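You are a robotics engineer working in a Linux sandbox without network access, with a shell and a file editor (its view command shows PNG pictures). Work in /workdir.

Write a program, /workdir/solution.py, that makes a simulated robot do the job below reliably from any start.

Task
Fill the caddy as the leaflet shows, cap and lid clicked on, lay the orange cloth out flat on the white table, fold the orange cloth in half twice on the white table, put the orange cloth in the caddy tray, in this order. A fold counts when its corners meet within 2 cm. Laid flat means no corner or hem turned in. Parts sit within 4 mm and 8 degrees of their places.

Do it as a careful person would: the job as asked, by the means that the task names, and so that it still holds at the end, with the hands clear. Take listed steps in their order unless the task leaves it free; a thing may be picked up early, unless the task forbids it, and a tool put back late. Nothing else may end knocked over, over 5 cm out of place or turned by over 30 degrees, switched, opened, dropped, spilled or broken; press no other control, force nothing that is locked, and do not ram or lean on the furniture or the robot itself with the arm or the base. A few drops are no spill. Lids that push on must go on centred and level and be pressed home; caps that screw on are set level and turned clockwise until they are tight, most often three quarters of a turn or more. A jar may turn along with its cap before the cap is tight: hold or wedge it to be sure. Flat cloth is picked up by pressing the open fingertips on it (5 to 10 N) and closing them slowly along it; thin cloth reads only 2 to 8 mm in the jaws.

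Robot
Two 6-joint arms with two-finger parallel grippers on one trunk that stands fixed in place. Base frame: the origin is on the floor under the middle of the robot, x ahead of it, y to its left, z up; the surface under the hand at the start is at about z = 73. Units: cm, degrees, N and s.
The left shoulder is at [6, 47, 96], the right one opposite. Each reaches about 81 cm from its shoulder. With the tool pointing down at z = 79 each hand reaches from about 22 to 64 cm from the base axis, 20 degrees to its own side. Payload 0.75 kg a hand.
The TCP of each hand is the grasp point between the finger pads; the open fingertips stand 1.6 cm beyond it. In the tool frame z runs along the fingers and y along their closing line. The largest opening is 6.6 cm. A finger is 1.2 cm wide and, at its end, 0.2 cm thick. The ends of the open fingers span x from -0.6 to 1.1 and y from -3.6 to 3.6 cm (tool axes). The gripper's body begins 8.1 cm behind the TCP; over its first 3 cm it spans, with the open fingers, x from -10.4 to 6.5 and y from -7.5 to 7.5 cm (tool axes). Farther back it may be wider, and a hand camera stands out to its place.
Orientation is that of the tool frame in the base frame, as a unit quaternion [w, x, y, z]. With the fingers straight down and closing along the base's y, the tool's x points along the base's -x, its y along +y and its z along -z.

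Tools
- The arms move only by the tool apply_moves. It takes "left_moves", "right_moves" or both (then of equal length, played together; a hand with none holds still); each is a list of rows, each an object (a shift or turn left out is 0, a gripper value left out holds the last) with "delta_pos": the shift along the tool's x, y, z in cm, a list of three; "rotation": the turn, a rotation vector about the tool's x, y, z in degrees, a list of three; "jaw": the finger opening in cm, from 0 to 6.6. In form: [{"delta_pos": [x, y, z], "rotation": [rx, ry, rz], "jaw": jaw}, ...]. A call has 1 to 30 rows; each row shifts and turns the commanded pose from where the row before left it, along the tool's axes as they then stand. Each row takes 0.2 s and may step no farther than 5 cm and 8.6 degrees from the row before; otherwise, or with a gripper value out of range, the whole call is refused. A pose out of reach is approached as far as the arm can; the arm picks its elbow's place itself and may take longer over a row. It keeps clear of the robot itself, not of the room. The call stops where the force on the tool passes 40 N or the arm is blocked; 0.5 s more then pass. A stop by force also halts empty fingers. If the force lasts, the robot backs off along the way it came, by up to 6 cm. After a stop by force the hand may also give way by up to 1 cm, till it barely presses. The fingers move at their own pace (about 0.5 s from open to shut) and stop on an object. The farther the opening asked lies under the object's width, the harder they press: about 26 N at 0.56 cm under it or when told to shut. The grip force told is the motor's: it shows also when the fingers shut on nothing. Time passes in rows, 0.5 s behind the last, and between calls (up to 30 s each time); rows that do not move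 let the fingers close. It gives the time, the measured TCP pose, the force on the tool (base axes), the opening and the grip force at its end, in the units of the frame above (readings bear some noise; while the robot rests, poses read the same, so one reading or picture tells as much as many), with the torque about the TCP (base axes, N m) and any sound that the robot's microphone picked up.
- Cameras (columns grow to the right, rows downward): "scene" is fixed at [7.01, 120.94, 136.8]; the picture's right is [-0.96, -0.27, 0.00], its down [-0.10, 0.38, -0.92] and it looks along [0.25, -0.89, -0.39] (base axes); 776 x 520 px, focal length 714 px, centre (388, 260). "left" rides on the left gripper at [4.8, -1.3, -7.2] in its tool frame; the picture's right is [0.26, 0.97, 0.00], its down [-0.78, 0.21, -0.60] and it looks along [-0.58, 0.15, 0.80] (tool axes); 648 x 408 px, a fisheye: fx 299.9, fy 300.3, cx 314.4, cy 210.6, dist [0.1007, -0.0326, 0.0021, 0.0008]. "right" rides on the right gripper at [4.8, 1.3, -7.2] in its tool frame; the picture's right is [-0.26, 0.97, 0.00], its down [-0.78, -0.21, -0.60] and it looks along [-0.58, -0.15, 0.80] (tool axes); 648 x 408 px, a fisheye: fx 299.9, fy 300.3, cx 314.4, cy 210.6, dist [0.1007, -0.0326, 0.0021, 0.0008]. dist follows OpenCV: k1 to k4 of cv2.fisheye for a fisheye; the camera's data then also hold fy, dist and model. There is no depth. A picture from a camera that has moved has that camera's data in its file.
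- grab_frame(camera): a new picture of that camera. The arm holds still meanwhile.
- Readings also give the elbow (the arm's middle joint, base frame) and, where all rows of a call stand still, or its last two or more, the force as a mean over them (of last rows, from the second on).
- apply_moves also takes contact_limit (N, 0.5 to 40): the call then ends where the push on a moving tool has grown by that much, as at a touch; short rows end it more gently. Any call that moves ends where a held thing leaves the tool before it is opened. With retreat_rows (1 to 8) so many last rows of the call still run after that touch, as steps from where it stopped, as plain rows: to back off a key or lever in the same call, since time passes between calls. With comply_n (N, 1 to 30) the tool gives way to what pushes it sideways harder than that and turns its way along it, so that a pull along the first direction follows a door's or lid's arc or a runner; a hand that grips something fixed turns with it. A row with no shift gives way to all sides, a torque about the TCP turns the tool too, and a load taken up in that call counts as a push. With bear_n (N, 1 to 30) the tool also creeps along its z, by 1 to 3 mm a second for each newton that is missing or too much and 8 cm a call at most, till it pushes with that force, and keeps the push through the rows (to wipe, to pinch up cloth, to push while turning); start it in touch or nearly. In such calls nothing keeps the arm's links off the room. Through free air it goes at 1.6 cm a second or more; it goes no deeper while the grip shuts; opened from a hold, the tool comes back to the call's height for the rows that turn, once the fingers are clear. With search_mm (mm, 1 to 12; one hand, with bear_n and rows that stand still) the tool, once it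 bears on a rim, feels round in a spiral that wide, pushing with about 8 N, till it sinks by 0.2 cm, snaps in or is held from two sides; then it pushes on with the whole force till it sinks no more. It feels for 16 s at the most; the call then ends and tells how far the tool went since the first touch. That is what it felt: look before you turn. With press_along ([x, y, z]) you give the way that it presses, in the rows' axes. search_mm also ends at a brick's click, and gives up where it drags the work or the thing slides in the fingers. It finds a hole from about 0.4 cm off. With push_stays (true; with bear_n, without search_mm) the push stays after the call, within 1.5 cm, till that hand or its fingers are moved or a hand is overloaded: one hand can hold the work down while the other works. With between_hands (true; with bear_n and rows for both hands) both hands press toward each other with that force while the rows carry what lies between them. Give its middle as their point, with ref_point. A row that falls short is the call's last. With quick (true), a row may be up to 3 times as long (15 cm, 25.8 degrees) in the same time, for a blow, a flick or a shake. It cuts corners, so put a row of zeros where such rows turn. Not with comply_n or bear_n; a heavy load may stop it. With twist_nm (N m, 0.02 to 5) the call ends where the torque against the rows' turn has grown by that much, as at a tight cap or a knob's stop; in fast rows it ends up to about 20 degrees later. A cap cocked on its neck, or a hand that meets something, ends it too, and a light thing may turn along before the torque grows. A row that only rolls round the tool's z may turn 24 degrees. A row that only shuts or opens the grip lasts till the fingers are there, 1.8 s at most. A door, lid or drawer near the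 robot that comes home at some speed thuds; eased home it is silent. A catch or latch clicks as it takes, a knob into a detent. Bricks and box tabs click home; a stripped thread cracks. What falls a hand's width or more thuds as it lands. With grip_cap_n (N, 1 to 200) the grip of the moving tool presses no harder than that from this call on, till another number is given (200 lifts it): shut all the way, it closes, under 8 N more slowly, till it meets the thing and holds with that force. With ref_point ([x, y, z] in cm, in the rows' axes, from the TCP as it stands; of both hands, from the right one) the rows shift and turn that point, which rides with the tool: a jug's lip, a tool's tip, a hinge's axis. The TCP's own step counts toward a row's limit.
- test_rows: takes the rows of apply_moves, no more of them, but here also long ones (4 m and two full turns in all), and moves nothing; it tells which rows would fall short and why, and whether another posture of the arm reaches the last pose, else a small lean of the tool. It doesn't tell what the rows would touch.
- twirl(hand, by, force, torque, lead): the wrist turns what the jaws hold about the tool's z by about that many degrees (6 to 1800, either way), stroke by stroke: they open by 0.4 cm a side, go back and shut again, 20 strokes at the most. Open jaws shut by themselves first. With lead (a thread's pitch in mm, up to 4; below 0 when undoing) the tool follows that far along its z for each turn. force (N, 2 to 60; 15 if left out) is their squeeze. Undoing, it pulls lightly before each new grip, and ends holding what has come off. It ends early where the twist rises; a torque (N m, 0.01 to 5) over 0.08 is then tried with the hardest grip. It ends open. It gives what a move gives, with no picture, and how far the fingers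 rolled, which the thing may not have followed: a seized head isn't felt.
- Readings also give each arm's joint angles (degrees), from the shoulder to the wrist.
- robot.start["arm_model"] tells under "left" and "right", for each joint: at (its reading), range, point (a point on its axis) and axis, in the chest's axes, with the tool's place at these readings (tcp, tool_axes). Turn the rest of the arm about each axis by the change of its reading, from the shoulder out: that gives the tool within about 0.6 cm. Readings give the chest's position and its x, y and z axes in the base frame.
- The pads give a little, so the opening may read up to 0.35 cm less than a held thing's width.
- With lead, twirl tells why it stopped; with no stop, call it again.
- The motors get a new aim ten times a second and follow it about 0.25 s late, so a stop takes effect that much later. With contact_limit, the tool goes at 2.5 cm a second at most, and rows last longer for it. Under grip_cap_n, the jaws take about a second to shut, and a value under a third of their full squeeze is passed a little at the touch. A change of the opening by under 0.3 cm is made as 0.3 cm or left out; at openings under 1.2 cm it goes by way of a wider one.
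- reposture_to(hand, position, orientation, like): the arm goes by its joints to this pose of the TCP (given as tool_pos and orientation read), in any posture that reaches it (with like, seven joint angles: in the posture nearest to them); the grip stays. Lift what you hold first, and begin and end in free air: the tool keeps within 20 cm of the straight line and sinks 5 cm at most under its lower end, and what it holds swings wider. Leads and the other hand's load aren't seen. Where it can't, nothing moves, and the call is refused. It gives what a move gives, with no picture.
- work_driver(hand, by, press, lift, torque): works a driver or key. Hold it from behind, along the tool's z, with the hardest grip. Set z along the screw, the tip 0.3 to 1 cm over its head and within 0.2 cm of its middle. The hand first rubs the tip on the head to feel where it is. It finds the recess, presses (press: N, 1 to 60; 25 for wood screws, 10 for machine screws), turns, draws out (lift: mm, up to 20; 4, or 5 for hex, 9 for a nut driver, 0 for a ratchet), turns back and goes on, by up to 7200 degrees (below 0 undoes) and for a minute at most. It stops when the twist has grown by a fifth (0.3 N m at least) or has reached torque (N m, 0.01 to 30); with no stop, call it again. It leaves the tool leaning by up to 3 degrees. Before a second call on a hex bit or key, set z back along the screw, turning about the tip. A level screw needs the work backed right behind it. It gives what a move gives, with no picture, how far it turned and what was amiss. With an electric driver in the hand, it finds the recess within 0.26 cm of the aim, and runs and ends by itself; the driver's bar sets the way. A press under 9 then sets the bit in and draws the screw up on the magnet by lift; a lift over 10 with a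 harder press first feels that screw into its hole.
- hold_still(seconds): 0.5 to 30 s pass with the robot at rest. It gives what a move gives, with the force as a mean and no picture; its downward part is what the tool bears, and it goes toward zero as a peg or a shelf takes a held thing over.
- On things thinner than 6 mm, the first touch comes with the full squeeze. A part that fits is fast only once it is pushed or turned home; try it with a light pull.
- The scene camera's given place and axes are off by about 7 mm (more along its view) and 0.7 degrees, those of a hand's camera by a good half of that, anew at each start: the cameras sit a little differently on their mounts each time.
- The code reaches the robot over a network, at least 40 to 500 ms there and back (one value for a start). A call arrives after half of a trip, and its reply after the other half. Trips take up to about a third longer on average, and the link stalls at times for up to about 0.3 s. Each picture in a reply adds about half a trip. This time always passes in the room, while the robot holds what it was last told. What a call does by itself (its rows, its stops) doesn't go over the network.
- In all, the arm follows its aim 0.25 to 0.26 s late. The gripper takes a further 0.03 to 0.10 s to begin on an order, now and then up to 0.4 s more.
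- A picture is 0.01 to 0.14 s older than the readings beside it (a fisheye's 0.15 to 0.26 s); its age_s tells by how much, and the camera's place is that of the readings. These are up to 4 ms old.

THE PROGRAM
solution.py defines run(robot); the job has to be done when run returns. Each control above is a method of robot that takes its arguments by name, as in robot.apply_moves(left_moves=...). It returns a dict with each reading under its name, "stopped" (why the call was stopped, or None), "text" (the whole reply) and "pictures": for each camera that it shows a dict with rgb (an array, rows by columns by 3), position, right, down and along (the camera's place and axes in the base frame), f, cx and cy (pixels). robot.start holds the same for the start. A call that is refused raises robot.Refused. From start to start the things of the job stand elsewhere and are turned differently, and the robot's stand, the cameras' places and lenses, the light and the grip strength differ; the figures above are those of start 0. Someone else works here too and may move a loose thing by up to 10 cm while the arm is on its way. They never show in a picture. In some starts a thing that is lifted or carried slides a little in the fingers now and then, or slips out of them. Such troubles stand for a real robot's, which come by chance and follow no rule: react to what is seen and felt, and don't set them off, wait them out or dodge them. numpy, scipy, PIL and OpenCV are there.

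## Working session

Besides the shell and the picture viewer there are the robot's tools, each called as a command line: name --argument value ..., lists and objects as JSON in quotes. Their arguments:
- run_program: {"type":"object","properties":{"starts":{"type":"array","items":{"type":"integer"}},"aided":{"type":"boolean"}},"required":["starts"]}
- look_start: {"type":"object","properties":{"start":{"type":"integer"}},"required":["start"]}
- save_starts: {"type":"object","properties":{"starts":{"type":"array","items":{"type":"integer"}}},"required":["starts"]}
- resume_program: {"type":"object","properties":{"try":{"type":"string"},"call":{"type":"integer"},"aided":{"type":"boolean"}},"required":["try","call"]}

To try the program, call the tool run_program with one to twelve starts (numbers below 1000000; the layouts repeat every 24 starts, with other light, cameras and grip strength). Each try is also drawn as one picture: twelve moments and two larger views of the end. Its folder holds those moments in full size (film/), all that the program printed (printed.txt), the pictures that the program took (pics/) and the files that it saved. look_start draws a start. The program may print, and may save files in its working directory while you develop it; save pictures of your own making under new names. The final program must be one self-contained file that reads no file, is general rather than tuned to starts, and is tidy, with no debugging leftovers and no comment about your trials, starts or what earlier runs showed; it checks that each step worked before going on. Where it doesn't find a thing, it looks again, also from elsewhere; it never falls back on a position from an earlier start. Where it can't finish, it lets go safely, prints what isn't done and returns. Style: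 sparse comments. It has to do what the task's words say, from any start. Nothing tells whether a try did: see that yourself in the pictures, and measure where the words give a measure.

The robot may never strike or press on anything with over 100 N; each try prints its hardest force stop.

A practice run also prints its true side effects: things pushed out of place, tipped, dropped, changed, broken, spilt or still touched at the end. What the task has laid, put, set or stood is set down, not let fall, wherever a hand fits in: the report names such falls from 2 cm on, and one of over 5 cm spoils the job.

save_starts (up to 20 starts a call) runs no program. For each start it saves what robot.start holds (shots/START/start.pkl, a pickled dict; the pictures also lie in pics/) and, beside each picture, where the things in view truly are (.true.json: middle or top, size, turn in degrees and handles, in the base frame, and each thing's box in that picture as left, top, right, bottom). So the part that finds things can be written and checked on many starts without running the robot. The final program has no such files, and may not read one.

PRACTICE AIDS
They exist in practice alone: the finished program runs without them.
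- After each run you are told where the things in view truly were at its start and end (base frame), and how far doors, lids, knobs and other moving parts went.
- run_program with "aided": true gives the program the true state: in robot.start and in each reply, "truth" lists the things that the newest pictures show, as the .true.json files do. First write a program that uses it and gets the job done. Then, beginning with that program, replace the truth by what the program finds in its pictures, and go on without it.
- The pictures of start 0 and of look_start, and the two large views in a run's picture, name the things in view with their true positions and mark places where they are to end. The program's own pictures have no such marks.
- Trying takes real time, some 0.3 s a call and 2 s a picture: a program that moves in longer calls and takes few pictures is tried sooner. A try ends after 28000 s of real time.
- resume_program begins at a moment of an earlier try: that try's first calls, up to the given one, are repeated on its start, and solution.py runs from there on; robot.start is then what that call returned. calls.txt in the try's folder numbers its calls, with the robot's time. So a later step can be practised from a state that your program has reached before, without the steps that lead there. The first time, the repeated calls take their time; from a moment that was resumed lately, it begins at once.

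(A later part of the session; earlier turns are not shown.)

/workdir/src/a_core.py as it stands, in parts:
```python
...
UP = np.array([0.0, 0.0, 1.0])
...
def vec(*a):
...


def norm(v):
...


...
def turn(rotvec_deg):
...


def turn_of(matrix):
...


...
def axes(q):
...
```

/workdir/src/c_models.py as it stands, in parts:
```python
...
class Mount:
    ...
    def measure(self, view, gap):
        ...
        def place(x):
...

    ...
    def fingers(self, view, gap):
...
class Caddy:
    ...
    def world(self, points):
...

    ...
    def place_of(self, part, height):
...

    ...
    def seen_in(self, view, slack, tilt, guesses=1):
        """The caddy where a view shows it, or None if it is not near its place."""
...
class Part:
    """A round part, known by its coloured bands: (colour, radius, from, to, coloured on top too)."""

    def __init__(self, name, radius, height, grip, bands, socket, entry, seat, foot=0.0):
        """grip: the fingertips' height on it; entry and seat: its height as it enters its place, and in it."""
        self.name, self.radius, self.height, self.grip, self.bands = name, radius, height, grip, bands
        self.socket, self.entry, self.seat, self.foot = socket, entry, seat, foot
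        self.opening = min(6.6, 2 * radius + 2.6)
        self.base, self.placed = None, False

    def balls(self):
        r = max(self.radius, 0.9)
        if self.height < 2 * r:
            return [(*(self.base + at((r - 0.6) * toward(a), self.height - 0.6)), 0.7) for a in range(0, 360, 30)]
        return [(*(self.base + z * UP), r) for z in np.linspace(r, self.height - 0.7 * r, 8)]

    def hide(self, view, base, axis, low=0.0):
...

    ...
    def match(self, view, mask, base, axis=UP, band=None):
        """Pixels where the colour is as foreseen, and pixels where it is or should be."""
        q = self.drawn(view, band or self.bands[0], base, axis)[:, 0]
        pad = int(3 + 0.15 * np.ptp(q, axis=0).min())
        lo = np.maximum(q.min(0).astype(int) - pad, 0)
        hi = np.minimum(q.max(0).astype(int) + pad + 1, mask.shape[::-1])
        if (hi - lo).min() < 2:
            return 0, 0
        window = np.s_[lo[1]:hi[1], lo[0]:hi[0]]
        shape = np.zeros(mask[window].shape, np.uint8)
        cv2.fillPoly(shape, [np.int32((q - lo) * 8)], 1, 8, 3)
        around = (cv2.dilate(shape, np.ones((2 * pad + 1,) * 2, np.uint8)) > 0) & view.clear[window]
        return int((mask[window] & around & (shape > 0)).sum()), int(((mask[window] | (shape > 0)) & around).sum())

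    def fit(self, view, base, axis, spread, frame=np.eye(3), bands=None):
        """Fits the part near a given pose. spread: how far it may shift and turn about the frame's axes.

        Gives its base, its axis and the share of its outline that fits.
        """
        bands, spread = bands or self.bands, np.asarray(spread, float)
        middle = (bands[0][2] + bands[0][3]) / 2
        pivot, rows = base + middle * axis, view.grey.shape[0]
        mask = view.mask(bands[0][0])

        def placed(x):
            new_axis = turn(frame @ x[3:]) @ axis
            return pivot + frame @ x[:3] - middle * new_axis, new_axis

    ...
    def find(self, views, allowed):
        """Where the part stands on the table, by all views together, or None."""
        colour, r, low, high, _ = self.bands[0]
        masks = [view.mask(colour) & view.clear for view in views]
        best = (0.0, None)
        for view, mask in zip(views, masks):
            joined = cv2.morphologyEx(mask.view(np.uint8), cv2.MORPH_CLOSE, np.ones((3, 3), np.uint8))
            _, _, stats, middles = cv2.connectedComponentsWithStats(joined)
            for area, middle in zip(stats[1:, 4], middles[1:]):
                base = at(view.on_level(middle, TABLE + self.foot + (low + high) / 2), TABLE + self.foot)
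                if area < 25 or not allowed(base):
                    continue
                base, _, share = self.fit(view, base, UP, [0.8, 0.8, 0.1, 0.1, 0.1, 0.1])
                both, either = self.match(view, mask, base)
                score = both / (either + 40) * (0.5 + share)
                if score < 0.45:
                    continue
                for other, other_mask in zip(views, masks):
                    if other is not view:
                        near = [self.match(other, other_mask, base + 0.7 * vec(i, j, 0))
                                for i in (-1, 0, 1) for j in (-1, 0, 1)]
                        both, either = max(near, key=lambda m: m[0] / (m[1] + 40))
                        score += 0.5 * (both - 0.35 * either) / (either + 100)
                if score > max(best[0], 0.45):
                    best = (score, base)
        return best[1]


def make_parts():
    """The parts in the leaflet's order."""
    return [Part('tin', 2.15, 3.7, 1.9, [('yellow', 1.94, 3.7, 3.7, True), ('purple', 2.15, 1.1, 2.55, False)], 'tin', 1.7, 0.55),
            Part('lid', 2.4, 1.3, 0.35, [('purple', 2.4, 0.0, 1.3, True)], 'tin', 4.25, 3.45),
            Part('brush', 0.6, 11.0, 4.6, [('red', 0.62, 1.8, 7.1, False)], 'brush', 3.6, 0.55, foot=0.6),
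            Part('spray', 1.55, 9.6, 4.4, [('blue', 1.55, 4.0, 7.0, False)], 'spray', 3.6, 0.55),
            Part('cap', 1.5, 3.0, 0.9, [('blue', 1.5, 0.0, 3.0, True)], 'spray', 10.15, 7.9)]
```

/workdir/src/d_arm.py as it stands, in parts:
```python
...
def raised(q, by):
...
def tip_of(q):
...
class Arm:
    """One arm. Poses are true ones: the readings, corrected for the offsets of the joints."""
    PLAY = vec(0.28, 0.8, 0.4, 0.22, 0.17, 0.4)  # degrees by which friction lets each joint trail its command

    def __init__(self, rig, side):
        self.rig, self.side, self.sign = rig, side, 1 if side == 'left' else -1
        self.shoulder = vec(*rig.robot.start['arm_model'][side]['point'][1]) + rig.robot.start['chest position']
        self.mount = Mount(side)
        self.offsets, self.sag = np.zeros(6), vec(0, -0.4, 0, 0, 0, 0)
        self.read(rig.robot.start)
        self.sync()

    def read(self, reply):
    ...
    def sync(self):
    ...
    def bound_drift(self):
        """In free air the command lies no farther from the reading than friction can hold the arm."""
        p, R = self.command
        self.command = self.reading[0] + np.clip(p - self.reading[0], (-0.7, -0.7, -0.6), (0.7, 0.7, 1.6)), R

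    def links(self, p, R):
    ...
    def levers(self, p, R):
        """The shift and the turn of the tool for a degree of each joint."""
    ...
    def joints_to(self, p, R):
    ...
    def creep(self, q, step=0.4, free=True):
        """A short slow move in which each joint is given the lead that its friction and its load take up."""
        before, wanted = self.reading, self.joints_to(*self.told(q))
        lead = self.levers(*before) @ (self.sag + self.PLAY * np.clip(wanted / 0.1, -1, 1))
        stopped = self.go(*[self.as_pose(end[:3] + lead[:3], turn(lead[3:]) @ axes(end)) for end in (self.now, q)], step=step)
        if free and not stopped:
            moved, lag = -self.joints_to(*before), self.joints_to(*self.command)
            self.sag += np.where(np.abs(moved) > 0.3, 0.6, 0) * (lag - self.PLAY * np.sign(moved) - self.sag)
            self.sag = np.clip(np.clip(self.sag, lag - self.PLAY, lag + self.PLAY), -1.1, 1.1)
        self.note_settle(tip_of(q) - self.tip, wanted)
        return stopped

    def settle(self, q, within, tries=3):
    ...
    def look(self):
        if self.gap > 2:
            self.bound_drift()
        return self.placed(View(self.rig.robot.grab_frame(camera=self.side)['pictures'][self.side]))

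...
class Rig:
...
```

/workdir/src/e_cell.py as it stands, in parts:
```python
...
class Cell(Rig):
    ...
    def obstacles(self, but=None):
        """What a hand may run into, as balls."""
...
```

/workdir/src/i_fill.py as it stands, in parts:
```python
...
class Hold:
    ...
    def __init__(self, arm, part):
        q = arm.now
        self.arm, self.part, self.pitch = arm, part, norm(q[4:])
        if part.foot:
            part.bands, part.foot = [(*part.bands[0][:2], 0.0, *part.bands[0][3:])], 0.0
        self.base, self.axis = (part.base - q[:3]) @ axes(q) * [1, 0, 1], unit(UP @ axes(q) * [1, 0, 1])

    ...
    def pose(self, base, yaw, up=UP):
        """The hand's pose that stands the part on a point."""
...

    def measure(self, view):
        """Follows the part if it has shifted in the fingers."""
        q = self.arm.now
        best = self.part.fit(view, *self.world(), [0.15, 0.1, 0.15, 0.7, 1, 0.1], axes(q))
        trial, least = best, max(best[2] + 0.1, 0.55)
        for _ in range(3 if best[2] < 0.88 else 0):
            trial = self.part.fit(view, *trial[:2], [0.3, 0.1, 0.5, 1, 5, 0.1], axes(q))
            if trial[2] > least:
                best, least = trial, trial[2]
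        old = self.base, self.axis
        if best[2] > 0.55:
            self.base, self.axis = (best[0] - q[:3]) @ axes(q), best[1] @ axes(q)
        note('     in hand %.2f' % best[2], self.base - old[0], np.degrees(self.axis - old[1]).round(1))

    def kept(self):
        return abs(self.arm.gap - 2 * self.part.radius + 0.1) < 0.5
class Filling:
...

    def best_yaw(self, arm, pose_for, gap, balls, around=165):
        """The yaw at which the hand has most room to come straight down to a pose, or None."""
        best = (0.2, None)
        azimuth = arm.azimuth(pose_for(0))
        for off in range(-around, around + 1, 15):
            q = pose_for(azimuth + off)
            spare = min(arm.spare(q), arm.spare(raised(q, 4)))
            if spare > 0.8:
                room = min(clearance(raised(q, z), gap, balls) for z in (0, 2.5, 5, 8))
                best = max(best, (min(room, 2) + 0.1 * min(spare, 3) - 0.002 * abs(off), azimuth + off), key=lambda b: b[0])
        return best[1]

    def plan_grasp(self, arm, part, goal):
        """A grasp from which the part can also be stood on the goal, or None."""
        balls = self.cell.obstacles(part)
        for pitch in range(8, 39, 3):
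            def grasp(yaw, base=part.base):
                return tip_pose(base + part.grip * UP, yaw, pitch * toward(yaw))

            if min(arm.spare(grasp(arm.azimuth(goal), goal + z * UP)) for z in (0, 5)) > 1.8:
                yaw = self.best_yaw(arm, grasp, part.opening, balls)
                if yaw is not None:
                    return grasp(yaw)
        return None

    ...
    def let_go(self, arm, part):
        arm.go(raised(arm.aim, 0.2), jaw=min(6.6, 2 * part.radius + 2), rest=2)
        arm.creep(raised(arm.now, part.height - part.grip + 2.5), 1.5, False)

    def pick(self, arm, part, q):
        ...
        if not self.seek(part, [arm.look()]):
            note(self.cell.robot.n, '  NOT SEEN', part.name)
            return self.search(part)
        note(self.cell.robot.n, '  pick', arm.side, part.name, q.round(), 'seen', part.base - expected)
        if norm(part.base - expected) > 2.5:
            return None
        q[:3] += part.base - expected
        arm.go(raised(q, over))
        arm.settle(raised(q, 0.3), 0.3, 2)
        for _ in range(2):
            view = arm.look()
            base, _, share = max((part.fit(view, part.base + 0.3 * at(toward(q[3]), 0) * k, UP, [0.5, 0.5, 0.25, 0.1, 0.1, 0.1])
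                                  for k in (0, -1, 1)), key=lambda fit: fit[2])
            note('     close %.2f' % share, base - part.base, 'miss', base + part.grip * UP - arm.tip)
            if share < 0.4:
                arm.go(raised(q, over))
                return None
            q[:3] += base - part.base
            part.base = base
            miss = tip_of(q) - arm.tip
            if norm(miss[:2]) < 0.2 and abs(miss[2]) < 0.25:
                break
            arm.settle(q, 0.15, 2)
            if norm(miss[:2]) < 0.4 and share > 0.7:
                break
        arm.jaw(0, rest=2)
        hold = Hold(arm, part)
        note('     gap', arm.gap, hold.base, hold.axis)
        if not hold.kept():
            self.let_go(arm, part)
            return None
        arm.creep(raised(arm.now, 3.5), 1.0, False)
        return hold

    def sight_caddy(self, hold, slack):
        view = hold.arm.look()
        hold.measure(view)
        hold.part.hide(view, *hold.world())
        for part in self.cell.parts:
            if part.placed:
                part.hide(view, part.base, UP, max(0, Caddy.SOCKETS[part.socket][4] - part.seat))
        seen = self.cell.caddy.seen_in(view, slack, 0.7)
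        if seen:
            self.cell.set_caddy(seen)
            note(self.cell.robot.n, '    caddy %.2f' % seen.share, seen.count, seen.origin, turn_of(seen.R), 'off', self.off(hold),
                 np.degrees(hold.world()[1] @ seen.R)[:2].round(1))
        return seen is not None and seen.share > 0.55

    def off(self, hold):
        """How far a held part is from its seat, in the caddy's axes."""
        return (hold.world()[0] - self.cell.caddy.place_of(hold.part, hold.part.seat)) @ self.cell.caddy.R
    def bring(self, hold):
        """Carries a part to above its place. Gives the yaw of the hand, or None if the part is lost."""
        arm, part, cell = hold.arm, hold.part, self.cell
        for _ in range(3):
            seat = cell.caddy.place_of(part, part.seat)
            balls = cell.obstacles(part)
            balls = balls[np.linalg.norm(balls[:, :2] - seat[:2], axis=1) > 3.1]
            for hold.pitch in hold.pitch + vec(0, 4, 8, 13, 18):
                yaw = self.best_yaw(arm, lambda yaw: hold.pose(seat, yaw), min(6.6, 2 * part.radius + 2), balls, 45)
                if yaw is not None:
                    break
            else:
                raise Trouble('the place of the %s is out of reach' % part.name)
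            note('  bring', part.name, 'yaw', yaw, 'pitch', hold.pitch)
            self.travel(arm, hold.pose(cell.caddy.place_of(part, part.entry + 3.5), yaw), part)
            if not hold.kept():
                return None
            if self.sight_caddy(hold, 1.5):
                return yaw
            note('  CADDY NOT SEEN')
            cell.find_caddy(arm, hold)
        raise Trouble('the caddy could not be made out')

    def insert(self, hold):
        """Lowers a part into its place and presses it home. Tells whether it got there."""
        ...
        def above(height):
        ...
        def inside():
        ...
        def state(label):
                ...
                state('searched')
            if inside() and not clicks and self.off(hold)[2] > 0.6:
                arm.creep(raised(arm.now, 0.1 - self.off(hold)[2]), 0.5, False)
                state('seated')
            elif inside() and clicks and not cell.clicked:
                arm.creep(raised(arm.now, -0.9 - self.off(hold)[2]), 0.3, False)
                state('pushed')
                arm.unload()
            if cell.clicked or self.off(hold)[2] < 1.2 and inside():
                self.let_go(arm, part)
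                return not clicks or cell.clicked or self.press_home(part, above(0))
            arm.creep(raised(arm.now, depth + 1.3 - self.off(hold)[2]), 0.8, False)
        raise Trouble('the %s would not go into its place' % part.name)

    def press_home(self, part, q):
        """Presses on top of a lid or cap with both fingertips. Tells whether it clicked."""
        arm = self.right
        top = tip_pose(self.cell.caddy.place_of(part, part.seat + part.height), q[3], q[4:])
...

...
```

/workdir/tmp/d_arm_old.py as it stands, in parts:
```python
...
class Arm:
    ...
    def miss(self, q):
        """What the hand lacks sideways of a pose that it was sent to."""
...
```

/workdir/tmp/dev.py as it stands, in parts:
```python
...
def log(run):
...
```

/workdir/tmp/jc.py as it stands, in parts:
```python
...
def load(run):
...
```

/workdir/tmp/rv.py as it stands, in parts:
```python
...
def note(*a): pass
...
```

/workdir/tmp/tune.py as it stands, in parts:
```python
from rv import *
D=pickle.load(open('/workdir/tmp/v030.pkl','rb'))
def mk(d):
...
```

```bash
cd /workdir && grep -n "" runs/030_start36/notes.txt | sed -n '/bring lid/,/poised/p' | cut -c1-190 | head -20; python3 tmp/tr.py 030_start36 63 76 right "putty lid" "putty tin" | cut -c1-200; python3 - <<'E'
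import pickle
f=open('runs/030_start36/log.pkl','rb')
while True:
    try: n,name,kw,r,t=pickle.load(f)
    except EOFError: break
    if n in (64,66,67,69,70): print(n,r['right_joint angles'],r['right_orientation'],[ (round(x['delta_pos'][0],2),round(x['delta_pos'][1],2),round(x['delta_pos'][2],2)) for x in kw['right_moves']])
E
```

```text
49:  bring lid yaw 30.96 pitch 8.73
50:     in hand 0.91 [ 0.17 -0.   -0.23] [ 0.  0. -0.]
51:65     caddy 0.89 142 [ 50.65 -25.1   73.66] [0.23 0.21 2.07] off [-1.15 -0.23  3.76] [-1.  0.]
52:        creep [ 1.18 -1.26  0.71] wanted [-0.2  5.2 -6.2  0.3  2.  -0.5] sag [-0.1  1.1 -1.1  0.2  1.1 -0.5]
53:        creep [ 1.   -1.03  0.72] wanted [-1.1  0.8 -2.9 -1.4  1.5  1. ] sag [-1.1  1.1 -1.1 -0.3  1.1 -0.1]
54:     in hand 0.86 [-0.    0.02 -0.  ] [ 0.3  0.2 -0. ]
55:68     caddy 0.83 103 [ 50.82 -24.74  73.4 ] [ 0.34 -0.01  2.2 ] off [-1.14  0.7   1.3 ] [ 0.1 -0.2]
56:        creep [0.6  0.85 0.89] wanted [-0.8  1.9 -4.7 -0.4  2.8  0.7] sag [-0.6  1.1 -1.1 -0.7  1.1  0.7]
57:        creep [0.73 0.87 1.14] wanted [ 0.7  0.9 -3.6 -0.4  2.2  0.9] sag [-0.1  1.1 -1.1 -0.6  1.1  0.8]
58:     in hand 0.94 [-0.18  0.01 -0.06] [18.7  0.   0.3]
59:71     caddy 0.82 87 [ 50.77 -24.73  73.44] [0.43 0.05 2.13] off [-0.57 -0.75  0.73] [-15.7  -8.3]
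60:        creep [0.44 0.63 0.54] wanted [  2.3  17.9 -38.   -6.3  37.2   5.3] sag [ 0.2  1.1 -1.1 -0.1  1.1  0.3]
61:        creep [0.48 0.62 0.65] wanted [  0.2  18.8 -38.8   0.9  33.2  -1.6] sag [ 0.5  1.1 -1.1  0.3  1.1  0.3]
62:        creep [0.5  0.62 0.7 ] wanted [  0.2  18.7 -38.9   0.8  33.2  -1. ] sag [ 0.9  1.1 -1.1  0.4  1.1  0.3]
63:74      poised [-0.54 -0.61  0.51] [-12.6  -4.1] 4.61 [ 5. -0.  9.] []
63 apply {'right_': 6} [38.13, 0.71, 76.55] 4.63 [3.7, 5.7, -2.3] [] [37.7, 1.2, 75.6] [62.7, -30.8, 75.4]
64 apply {'right_': 15} [61.76, -31.07, 81.67] 4.63 [0.0, 0.6, 1.1] [] [61.5, -31.0, 80.9] [62.7, -30.8, 75.4]
65 grab_ {'camera': 'right'} None None None [] [61.5, -31.0, 80.8] [62.7, -30.8, 75.4]
66 apply {'right_': 7} [61.72, -29.57, 79.0] 4.63 [-8.1, -2.2, 4.6] [] [61.5, -29.5, 78.2] [62.7, -30.8, 75.4]
67 apply {'right_': 8} [61.88, -29.79, 78.98] 4.63 [-6.9, -0.1, 6.3] [] [61.6, -29.7, 78.2] [62.7, -30.9, 75.5]
68 grab_ {'camera': 'right'} None None None [] [61.6, -29.8, 78.1] [62.7, -30.9, 75.5]
69 apply {'right_': 8} [62.44, -31.29, 78.58] 4.63 [-6.5, 1.1, 4.2] [] [62.1, -31.2, 77.8] [62.7, -30.9, 75.5]
70 apply {'right_': 8} [62.31, -31.31, 78.33] 4.61 [-1.1, 1.2, 1.5] [] [62.0, -31.3, 77.6] [62.6, -30.8, 75.5]
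71 grab_ {'camera': 'right'} None None None [] [62.0, -31.3, 77.6] [62.6, -30.8, 75.5]
72 apply {'right_': 9} [62.4, -31.07, 78.27] 4.61 [3.0, 0.1, 8.4] [] [62.1, -31.1, 77.6] [62.7, -30.8, 75.5]
73 apply {'right_': 7} [62.36, -31.06, 78.16] 4.61 [1.8, -1.9, 6.2] [] [62.0, -31.1, 77.5] [62.6, -30.8, 75.4]
74 apply {'right_': 7} [62.34, -31.07, 78.11] 4.61 [5.2, -0.5, 9.2] [] [62.0, -31.1, 77.4] [62.6, -30.8, 75.4]
75 apply {'right_': 9} [62.5, -30.98, 78.05] 4.61 [-8.0, -5.5, 14.9] [] [62.1, -31.0, 77.4] [62.6, -30.7, 75.4]
76 apply {'right_': 9} [62.39, -31.02, 76.83] 4.37 [2.8, -0.6, 11.6] [] [62.2, -30.9, 77.4] [62.6, -30.7, 75.4]
64 [14.9, 50.9, 0.0, 56.2, 3.4, 66.5, -16.8] [0.057, -0.262, 0.963, 0.027] [(-0.34, 0.07, -3.4), (-0.33, 0.06, -3.4), (-0.32, 0.06, -3.39), (0.38, -4.42, 0.1), (0.29, -4.43, 0.12), (0.2, -4.44, 0.13), (0.12, -4.44, 0.14), (0.03, -4.45, 0.15), (-0.06, -4.45, 0.16), (-0.14, -4.44, 0.16), (-0.22, -4.44, 0.17), (-0.3, -4.42, 0.19), (0.3, -0.06, 2.52), (0.3, -0.06, 2.52), (0.0, 0.0, 0.0)]
66 [15.7, 55.6, 0.0, 52.4, 5.1, 67.2, -18.2] [0.043, -0.276, 0.959, 0.041] [(0.17, 0.46, 0.24), (0.16, 0.46, 0.25), (0.16, 0.45, 0.25), (-0.21, -0.12, 0.52), (-0.21, -0.12, 0.52), (-0.21, -0.12, 0.51), (-0.21, -0.12, 0.51)]
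67 [15.8, 55.5, 0.0, 52.6, 4.2, 66.8, -17.5] [0.047, -0.274, 0.96, 0.034] [(0.25, 0.05, 0.26), (0.25, 0.05, 0.26), (0.25, 0.05, 0.26), (0.25, 0.05, 0.27), (-0.09, -0.4, -0.19), (-0.09, -0.4, -0.19), (-0.1, -0.4, -0.19), (-0.1, -0.4, -0.18)]
69 [14.3, 56.4, 0.0, 51.5, 4.1, 67.2, -17.7] [0.044, -0.263, 0.963, 0.033] [(0.23, -0.13, 0.16), (0.23, -0.13, 0.16), (0.23, -0.13, 0.16), (0.23, -0.13, 0.16), (-0.17, -0.28, -0.12), (-0.17, -0.28, -0.12), (-0.17, -0.28, -0.12), (-0.17, -0.28, -0.12)]
70 [14.4, 56.6, 0.0, 51.7, 3.7, 67.1, -17.0] [0.041, -0.259, 0.964, 0.029] [(0.2, 0.11, 0.21), (0.2, 0.11, 0.21), (0.2, 0.11, 0.21), (0.2, 0.11, 0.21), (-0.24, 0.12, -0.2), (-0.24, 0.12, -0.2), (-0.24, 0.12, -0.2), (-0.24, 0.12, -0.2)]
```

```bash
cd /workdir && cat > tmp/drift.py <<'E'
from dev import *
L=log('runs/'+sys.argv[1]); lo,hi=map(int,sys.argv[2:4])
class R0: pass
rb=R0(); rb.start=L[0][3]; rig=Rig(rb); a=rig.right
for n,name,kw,r,t in L[1:]:
    if 'right_tool_pos' not in r: continue
    a.read(r); p,R=a.command
    for row in kw.get('right_moves',[]):
        p=p+R@vec(*row.get('delta_pos',[0,0,0])); R=R@turn(row.get('rotation',[0,0,0]))
    a.command=p,R
    if r.get('stopped') and 'right_moves' in kw or name=='reposture_to': a.sync()
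    if lo<=n<=hi and 'right_moves' in kw: print(n,len(kw['right_moves']),[k for k in kw if 'moves' not in k],'STOP' if r.get('stopped') else '',a.reading[0],a.command[0]-a.reading[0],turn_of(a.command[1]@a.reading[1].T).round(1),a.joints_to(*a.command).round(1))
E
python3 tmp/drift.py 030_start36 19 67
```

```text
19 6 []  [ 33.57 -35.8   80.29] [0.59 0.08 0.42] [ 0.  -0.9  0.6] [-0.1 -0.4 -0.6 -0.6  0.1 -0.2]
20 14 []  [ 62.79 -30.21  80.79] [ 0.47 -0.47  0.22] [-0.3 -1.1  0.2] [-0.4 -0.2 -0.1 -0.6 -0.7 -0.5]
22 6 []  [ 62.61 -31.04  78.31] [ 0.49 -0.56  1.45] [-0.6 -1.7  0.1] [-0.3 -1.8  0.7 -1.  -0.4 -0.1]
23 5 []  [ 62.66 -30.89  78.8 ] [ 0.66 -0.13  1.83] [-0.2 -2.4  0.4] [-0.  -2.   0.4 -0.8 -0.6 -0.2]
25 11 []  [ 63.08 -30.97  78.24] [-0.07 -0.2  -0.36] [-0.8 -0.2  0.5] [ 0.1  0.   0.6 -0.9 -0.6 -0.1]
26 4 []  [ 63.29 -30.86  78.21] [-0.15 -0.3  -0.65] [-0.4  0.3 -0.1] [-0.1  0.3  0.6 -0.4 -0.6  0.1]
27 4 []  [ 63.17 -30.91  78.17] [-0.66 -0.39 -1.37] [-0.9  1.3  0.1] [-0.   0.6  1.5 -0.5 -0.6 -0. ]
28 8 []  [ 63.12 -30.78  76.97] [-0.78 -0.37 -2.05] [-1.2  1.2  0. ] [ 0.1  0.9  2.1 -0.9 -1.6  0.3]
29 4 ['bear_n', 'press_along', 'search_mm']  [ 62.81 -30.9   76.39] [-0.47 -0.25 -1.47] [-0.9  0.5  1.1] [ 0.1  0.8  1.4 -0.7 -1.4 -0.8]
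30 8 ['contact_limit'] STOP [ 62.8  -30.89  76.39] [0. 0. 0.] [0. 0. 0.] [ 0. -0.  0.  0.  0.  0.]
31 3 []  [ 62.82 -30.82  76.41] [-0.02 -0.07  0.18] [-0.1  0.1 -0. ] [-0.  -0.2 -0.  -0.1  0.3  0.1]
32 4 []  [ 62.68 -31.09  79.75] [ 0.43 -0.01  1.47] [ 0.2 -1.3 -0.4] [-0.1 -1.3 -0.2 -0.2  0.1  0.3]
33 11 []  [ 30.95 -43.78 100.12] [-0.06 -0.19  0.02] [-0.3  1.1 -0.7] [-0.3  0.6 -0.5 -0.2  1.   0.5]
51 14 []  [38.55 -1.81 79.51] [-0.44  0.02 -0.35] [ 0.   1.3 -0.2] [-0.   0.3 -0.   1.3  0.4 -0.3]
53 1 []  [40.86 -0.64 77.92] [-0.2   0.32  0.21] [1.  1.  0.2] [-0.1 -0.  -0.4  1.5  0.2 -0.9]
54 7 []  [40.97 -1.23 74.82] [-0.36  0.04 -1.36] [ 0.5  1.3 -0.1] [-0.1  1.3  0.1  1.5 -1.1 -0.6]
55 6 []  [41.06 -0.72 74.75] [-1.06  0.77 -1.03] [1.  1.2 0.4] [ 0.8  1.   0.1  1.7 -1.2 -0.3]
57 5 []  [41.03 -0.64 74.71] [-1.53  1.1  -0.18] [1.2 1.1 0.5] [ 1.4 -0.1  0.6  1.7 -0.8  0.2]
58 7 []  [41.05 -0.6  74.73] [-1.96  0.92 -1.31] [-0.1  2.2  1.3] [ 1.5  1.5 -0.4  1.9  0.3 -0.6]
60 5 []  [41.03 -0.61 74.75] [-3.05  1.08 -1.46] [-0.5  2.8  1.8] [ 2.4  0.8  1.1  2.1  0.  -0.2]
61 4 []  [41.01 -0.59 74.77] [-2.95  1.16 -1.39] [-0.1  2.9  1.9] [ 2.3  0.9  0.9  2.5 -0.  -0.7]
62 3 []  [40.12  0.14 74.72] [-2.06  0.43 -1.34] [-0.7  2.3  1.3] [ 1.4  0.9  0.8  1.7  0.2 -0.6]
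63 6 []  [38.13  0.71 76.55] [-0.37  0.48  1.39] [1.3 0.6 0. ] [ 0.2 -1.6  0.3  1.3  0.4 -0.4]
64 15 []  [ 61.76 -31.07  81.67] [-0.15  0.3  -0.69] [-0.2  0.8  0.3] [ 0.3  1.  -0.7 -0.   0.5  0. ]
66 7 []  [ 61.72 -29.57  79.  ] [-0.09  0.03 -0.75] [-0.2  0.6  0.4] [ 0.   1.  -0.5  0.   0.1 -0.4]
67 8 []  [ 61.88 -29.79  78.98] [-0.02 -1.26 -1.17] [-0.8  1.4 -1.3] [-1.   1.4 -0.5 -0.5  0.6  0.5]
```

```bash
cd /workdir && python3 - <<'E'
import re
def sub(path, old, new):
    s=open(path).read(); assert s.count(old)==1,(path,old,s.count(old)); open(path,'w').write(s.replace(old,new))
sub('src/c_models.py',"('purple', 2.15, 1.1, 2.55, False)","('purple', 2.29, 1.3, 2.95, False)")
sub('src/c_models.py',"('red', 0.62, 1.8, 7.1, False)","('red', 0.68, 1.8, 6.97, False)")
sub('src/c_models.py',"Part('brush', 0.6,","Part('brush', 0.65,")
sub('src/c_models.py',"('blue', 1.55, 4.0, 7.0, False)","('blue', 1.67, 3.78, 6.9, False)")
sub('src/i_fill.py',"(*part.bands[0][:2], 0.0,","(*part.bands[0][:2], 0.1,")
sub('src/d_arm.py','''        """In free air the command lies no farther from the reading than friction can hold the arm."""
        p, R = self.command
        self.command = self.reading[0] + np.clip(p - self.reading[0], (-0.7, -0.7, -0.6), (0.7, 0.7, 1.6)), R
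''','''        """In free air the command lies no farther from the reading than load and friction can hold the arm."""
        lag = self.joints_to(*self.command)
        excess = self.levers(*self.reading) @ (lag - np.clip(lag, self.SAG - self.PLAY - 0.9, self.SAG + self.PLAY + 0.9))
        self.command = self.command[0] - excess[:3], turn(-excess[3:]) @ self.command[1]
        self.sag = np.clip(np.clip(self.SAG, lag - self.PLAY, lag + self.PLAY), -1.1, 1.1)
''')
sub('src/d_arm.py',"trail its command\n","trail its command\n    SAG = vec(0, -0.4, 0, 0, 0, 0)\n")
sub('src/d_arm.py',"np.zeros(6), vec(0, -0.4, 0, 0, 0, 0)","np.zeros(6), self.SAG")
sub('src/d_arm.py',"self.sag += np.where(np.abs(moved) > 0.3, 0.6, 0) * (lag - self.PLAY * np.sign(moved) - self.sag)\n            self.sag = np.clip(np.clip(self.sag,","sag = self.sag + np.where(np.abs(moved) > 0.3, 0.6, 0) * (lag - self.PLAY * np.sign(moved) - self.sag)\n            self.sag = np.clip(np.clip(sag,")
sub('src/d_arm.py',"        if self.gap > 2:\n            self.bound_drift()\n","")
sub('src/i_fill.py','''        arm.settle(raised(q, 0.3), 0.3, 2)
        for _ in range(2):''','''        wait = max(0.3, 1.5 - part.grip)
        for _ in range(2):
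            arm.settle(raised(q, wait), 0.3, 2)''')
sub('src/i_fill.py','''            miss = tip_of(q) - arm.tip
            if norm(miss[:2]) < 0.2 and abs(miss[2]) < 0.25:
                break
            arm.settle(q, 0.15, 2)
            if norm(miss[:2]) < 0.4 and share > 0.7:
                break
''','''            if norm((tip_of(q) - arm.tip)[:2]) < 0.6 and share > 0.7:
                break
        arm.settle(q, 0.2, 2 if part.grip > 1.5 else 1)
''')
sub('src/i_fill.py','''    def best_yaw(self, arm, pose_for, gap, balls, around=165):
        """The yaw at which the hand has most room to come straight down to a pose, or None."""
        best = (0.2, None)
        azimuth = arm.azimuth(pose_for(0))
        for off in range(-around, around + 1, 15):
            q = pose_for(azimuth + off)
            spare = min(arm.spare(q), arm.spare(raised(q, 4)))
            if spare > 0.8:''','''    def best_yaw(self, arm, pose_for, gap, balls, around=165, least=0.8):
        """The yaw at which the hand has most room to come straight down to a pose, or None."""
        best = (0.2, None)
        azimuth = arm.azimuth(pose_for(0))
        for off in np.linspace(-around, around, 23):
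            q = pose_for(azimuth + off)
            spare = min(arm.spare(q), arm.spare(raised(q, 4)))
            if spare > least:''')
sub('src/i_fill.py','''            if min(arm.spare(grasp(arm.azimuth(goal), goal + z * UP)) for z in (0, 5)) > 1.8:
''','''            if self.placing_yaw(arm, part, goal, lambda yaw: grasp(yaw, goal), 2.0) is not None:
''')
sub('src/i_fill.py','''    def plan_grasp(self''','''    def placing_yaw(self, arm, part, goal, pose_for, least):
        balls = self.cell.obstacles(part)
        balls = balls[np.linalg.norm(balls[:, :2] - goal[:2], axis=1) > 3.1]
        return self.best_yaw(arm, pose_for, 2 * part.radius + 1.4, balls, 66, least)

    def plan_grasp(self''')
sub('src/i_fill.py',"jaw=min(6.6, 2 * part.radius + 2), rest=2)","jaw=2 * part.radius + 1.4, rest=2)")
sub('src/i_fill.py','''            balls = cell.obstacles(part)
            balls = balls[np.linalg.norm(balls[:, :2] - seat[:2], axis=1) > 3.1]
            for hold.pitch in hold.pitch + vec(0, 4, 8, 13, 18):
                yaw = self.best_yaw(arm, lambda yaw: hold.pose(seat, yaw), min(6.6, 2 * part.radius + 2), balls, 45)
                if yaw is not None:
                    break
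            else:
                raise''','''            yaw = self.placing_yaw(arm, part, seat, lambda yaw: hold.pose(seat, yaw), 0.5)
            if yaw is None:
                raise''')
sub('src/i_fill.py','''        hold.part.hide(view, *hold.world())
        for part in self.cell.parts:
            if part.placed:
                part.hide(view, part.base, UP, max(0, Caddy.SOCKETS[part.socket][4] - part.seat))
        seen = self.cell.caddy.seen_in(view, slack, 0.7)
''','''        hold.part.hide(view, *hold.world())
        placed, clear = [part for part in self.cell.parts if part.placed], view.clear
        for part in placed:
            part.hide(view, part.base, UP, max(0, Caddy.SOCKETS[part.socket][4] - part.seat))
        seen = self.cell.caddy.seen_in(view, slack, 0.7)
        if hold.part.name == 'cap' and not (seen and seen.share > 0.7):
            view.clear, caddy = clear, self.cell.caddy
            base, _, share = placed[-1].fit(view, placed[-1].base, UP, [slack / 2, slack / 2, 0.1, 0.1, 0.1, 0.1])
            note('    by spray', share, base - placed[-1].base)
            if share > 0.6:
                seen = Caddy(caddy.origin, caddy.yaw)
                seen.origin, seen.R, seen.share, seen.count = caddy.origin + base - placed[-1].base, caddy.R, share, 0
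''')
E
grep -n "def insert" -A62 src/i_fill.py | head -5
```

```text
192:    def insert(self, hold):
193-        """Lowers a part into its place and presses it home. Tells whether it got there."""
194-        arm, part, cell = hold.arm, hold.part, self.cell
195-        depth, clicks = part.entry - part.seat, part.name != part.socket
196-        sunk = max(depth - 1.3, 0.1)
```

```bash
cd /workdir && cat > tmp/ed.py <<'E'
def sub(path, old, new):
    s=open(path).read(); assert s.count(old)==1,(path,old,s.count(old)); open(path,'w').write(s.replace(old,new))
E
python3 - <<'E'
import sys; sys.path.insert(0,'/workdir/tmp')
from ed import sub
f='/workdir/src/i_fill.py'
sub(f,'''    def measure(self, view):
        """Follows the part if it has shifted in the fingers."""
        q = self.arm.now
        best = self.part.fit(view, *self.world(), [0.15, 0.1, 0.15, 0.7, 1, 0.1], axes(q))''','''    def measure(self, view, hidden=0.0):
        """Follows the part if it has shifted in the fingers. hidden: how deep it is in its socket."""
        q, bands = self.arm.now, self.part.shown(hidden)
        best = self.part.fit(view, *self.world(), [0.15, 0.1, 0.15, 0.7, 1, 0.1], axes(q), bands)''')
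sub(f,"[0.3, 0.1, 0.5, 1, 5, 0.1], axes(q))","[0.3, 0.1, 0.5, 1, 5, 0.1], axes(q), bands)")
sub(f,"np.degrees(self.axis - old[1]).round(1))\n","np.degrees(self.axis - old[1]).round(1))\n        return best[2] > 0.55\n")
sub(f,'''        if part.foot:
            part.bands, part.foot = [(*part.bands[0][:2], 0.1, *part.bands[0][3:])], 0.0
''','''        part.foot = part.hidden = 0.0
''')
sub(f,'''            if cell.clicked or self.off(hold)[2] < 1.2 and inside():
                self.let_go(arm, part)
                return not clicks or cell.clicked or self.press_home(part, above(0))
''','''            if inside() and not cell.clicked:
                hold.measure(arm.look(), 0 if clicks else depth - self.off(hold)[2])
                state('checked')
            if cell.clicked or self.off(hold)[2] < 1.2 and inside():
                self.let_go(arm, part)
                return (not clicks or cell.clicked or self.press_home(part, above(0))) and self.seated(part)
''')
sub(f,'''    def press_home(self''','''    def seated(self, part):
        """Whether the hand's camera shows a part upright in its place."""
        seat = self.cell.caddy.place_of(part, part.seat)
        hidden = part.entry - part.seat if part.name == part.socket else 0
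        base, axis, share = part.fit(self.right.look(), seat, UP, [0.4, 0.4, 0.3, 1.5, 1.5, 0.1], bands=part.shown(hidden))
        note(self.cell.robot.n, '    SEATED %.2f' % share, base - seat, np.degrees(axis[:2]))
        return share > 0.5 and norm(base - seat) < 1.2

    def press_home(self''')
f='/workdir/src/c_models.py'
sub(f,"socket, entry, seat, foot=0.0):","socket, entry, seat, foot=0.0, hidden=0.0):")
sub(f,"self.socket, self.entry, self.seat, self.foot = socket, entry, seat, foot","self.socket, self.entry, self.seat, self.foot, self.hidden = socket, entry, seat, foot, hidden")
sub(f,"    def balls(self):",'''    def shown(self, hidden):
        return [(colour, r, max(low, hidden), high, solid) for colour, r, low, high, solid in self.bands]

    def balls(self):''')
sub(f,"band or self.bands[0]","band or self.shown(self.hidden)[0]")
sub(f,"bands or self.bands,","bands or self.shown(self.hidden),")
sub(f,"colour, r, low, high, _ = self.bands[0]","colour, r, low, high, _ = self.shown(self.hidden)[0]")
sub(f,"('red', 0.68, 1.8, 6.97, False)], 'brush', 3.6, 0.55, foot=0.6)","('red', 0.68, 0.1, 6.97, False)], 'brush', 3.6, 0.55, foot=0.6, hidden=1.8)")
E
cat tmp/lay.py | head -20; python3 - <<'E'
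import pickle
st=pickle.load(open('/workdir/runs/010_start3/state068.pkl','rb')); print(st['caddy'],st['work']); print({k:(v.get('centre') or v.get('top'),v.get('size')) for k,v in st['truth'].items()})
E
```

```text
import json,glob,numpy as np
for s in range(24):
    T={}
    for f in glob.glob(f'shots/{s}/pics/*.true.json'):
        d=json.load(open(f)); d=d if isinstance(d,list) else d.get('things',d)
        for t in d: T[t['name']]=t
    g=lambda n:(np.round((T[n].get('centre') or T[n].get('top') or T[n].get('middle'))[:2]).astype(int).tolist() if n in T else None)
    print(s,'tray',g('caddy tray'),'stand',g('brush stand'),'tin',g('putty tin'),'lid',g('putty lid'),'spray',g('screen spray'),'cap',g('spray cap'),'cloth',g('orange cloth'),'leaf',g('leaflet'),'shirt',g('green t-shirt'), [n for n in T if n not in ('caddy tray','brush stand','putty tin','putty lid','screen spray','spray cap','orange cloth','leaflet','green t-shirt','white table','dust brush','cleaning caddy')])
(array([ 50.3, -30. ,  73. ]), 0.0) {'held_at': 60.8, 'middle': array([48.96449074, -1.53806001])}
{'screen spray': ([24.8, -8.8, 1.6], [3.1, 3.1, 9.6]), 'dust brush': ([35.6, -30.5, 79.1], [1.8, 1.8, 11.0]), 'putty tin': ([36.0, -37.6, 74.8], [4.3, 4.3, 3.7]), 'spray cap': ([31.6, -11.4, 1.5], [3.0, 3.0, 3.0]), 'putty lid': ([34.1, -23.5, 73.6], [4.8, 4.8, 1.3]), 'orange cloth': ([49.0, -0.5, 73.2], None), 'white table': ([61.8, 23.0, 73.0], [132.0, 64.0]), 'caddy tray': ([50.3, -30.0, 73.6], [18.0, 18.0]), 'brush stand': ([35.6, -30.5, 74.2], [3.9, 3.9, 2.4]), 'cleaning caddy': ([53.2, -30.0, 74.8], [18.8, 24.6, 3.6]), 'green t-shirt': ([55.2, 44.1, 76.5], None), 'folded green t-shirt': ([48.3, 76.2, 76.1], [21.5, 24.4, 2.1]), 'leaflet': ([77.7, -20.1, 86.3], [42.0, 19.3, 26.5])}
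```

```bash
cd /workdir && cat exp/f1.py | head -60; python3 tmp/mn.py 2 1 - 010_start3:67,66 010_start7:82,81
```

```text
def raw_pinch(c, arm, q, opening, force, pace=0.5):
    arm.go(raised(q, 5), raised(q, 0.6), jaw=opening)
    jaws = np.linspace(opening, 0, int(opening / pace) + 1)[1:]
    c.play({arm: [{}] * 4}, bear_n=force, press_along=(-UP @ arm.R).tolist())
    z = arm.tip[2]
    rows = [{}] * 2 + [{'jaw': float(j), 'delta_pos': [0, 0, 0.002]} for j in jaws] + [{}] * 2
    c.play({arm: rows}, bear_n=force, press_along=(-UP @ arm.R).tolist())
    return z


def run(robot):
    robot = Logged(robot)
    c, st = restore(robot, {3: '/workdir/runs/010_start3/state068.pkl', 7: '/workdir/runs/010_start7/state083.pkl'}[START])
    aided_room(c)
    w = Watched(c); vars(w).update(st['work'])
    sheet = w.survey()
    corners = sheet.quad()[0]
    order = corners[np.argsort(corners[:, 0])]
    near, far = (pair[np.argsort(-pair[:, 1])] for pair in (order[:2], order[2:]))
    way = unit(far.mean(0) - near.mean(0))
    plans = [w.plan_pinch(arm, sheet, p, heading(near[0] - near[1]), 3.6, turns=(0, -15, 15)) for arm, p in zip(c.arms, near)]
    w.hover(plans)
    pinches = [w.pinch(plan, p) for plan, p in zip(plans, near)]
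    tell(c, 'pinched')
    T = 30 if START == 7 else 0
    back = max(-5, w.front + 1 - pinches[0].spot[0])
    for s, z, lean, pic in ((2, 6, 0, 0), (4, 16, 0.3, 0), (3, 27, 1, 1), (back, 27, 1, 0), (back + 1, 24, 1, 0), (-1, 21.5, 1, 1), (3, 19, 1, 0), (8, 15.5, 1, 1), (10, 12, 0.5, 1),
                            (8, 9, 0, 0), (4, 5.5, 0, 1), (1, 2.5, 0, 2), (0, 0.4, 0, 0)):
        c.go({p.arm: [p.arm.tip_at(at(p.spot + s * way, TABLE + z), p.q[3], -lean * T * way)] for p in pinches}, step=2.5)
        if pic: robot.grab_frame(camera='scene')
        if pic == 2: c.left.look(); c.right.look()
        tell(c, 's %d z %d' % (s, z))
    w.release(pinches); tell(c, 'released')
    w.middle = (3 * near.mean(0) + far.mean(0)) / 4
    sheet = w.survey()
    tests = {3: [(0, 4, 6), (1, 4, 15), (0, 4, 28), (1, 6.4, 10)], 7: [(0, 2.5, 10), (1, 6.4, 25), (0, 5, 3), (1, 2.5, 25)]}[START]
    for k, opening, force in tests:
        arm = c.arms[k]
        C = cloth(robot)[0]; two = C[np.argsort(-arm.sign * C[:, 1])[:2]]
        spot = vec(two[:, 0].max() + 2.5, arm.sign * ((arm.sign * two[:, 1]).min() - opening / 2 - 1.5))
        q = arm.tip_at(at(spot, TABLE), 0)
        arm.go(raised(q, 12), jaw=opening, step=4.8)
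        z = raw_pinch(c, arm, q, opening, force)
        tell(c, 'TEST op %.1f F %d z0 %.2f' % (opening, force, z))
        arm.go(raised(q, 6), rest=1); robot.grab_frame(camera='scene'); arm.look()
        tell(c, '   lifted')
        arm.go(raised(q, 0.4))
        w.release([Pinch(arm, q, opening, 0)])
        tell(c, '   released')
    w.survey()
```

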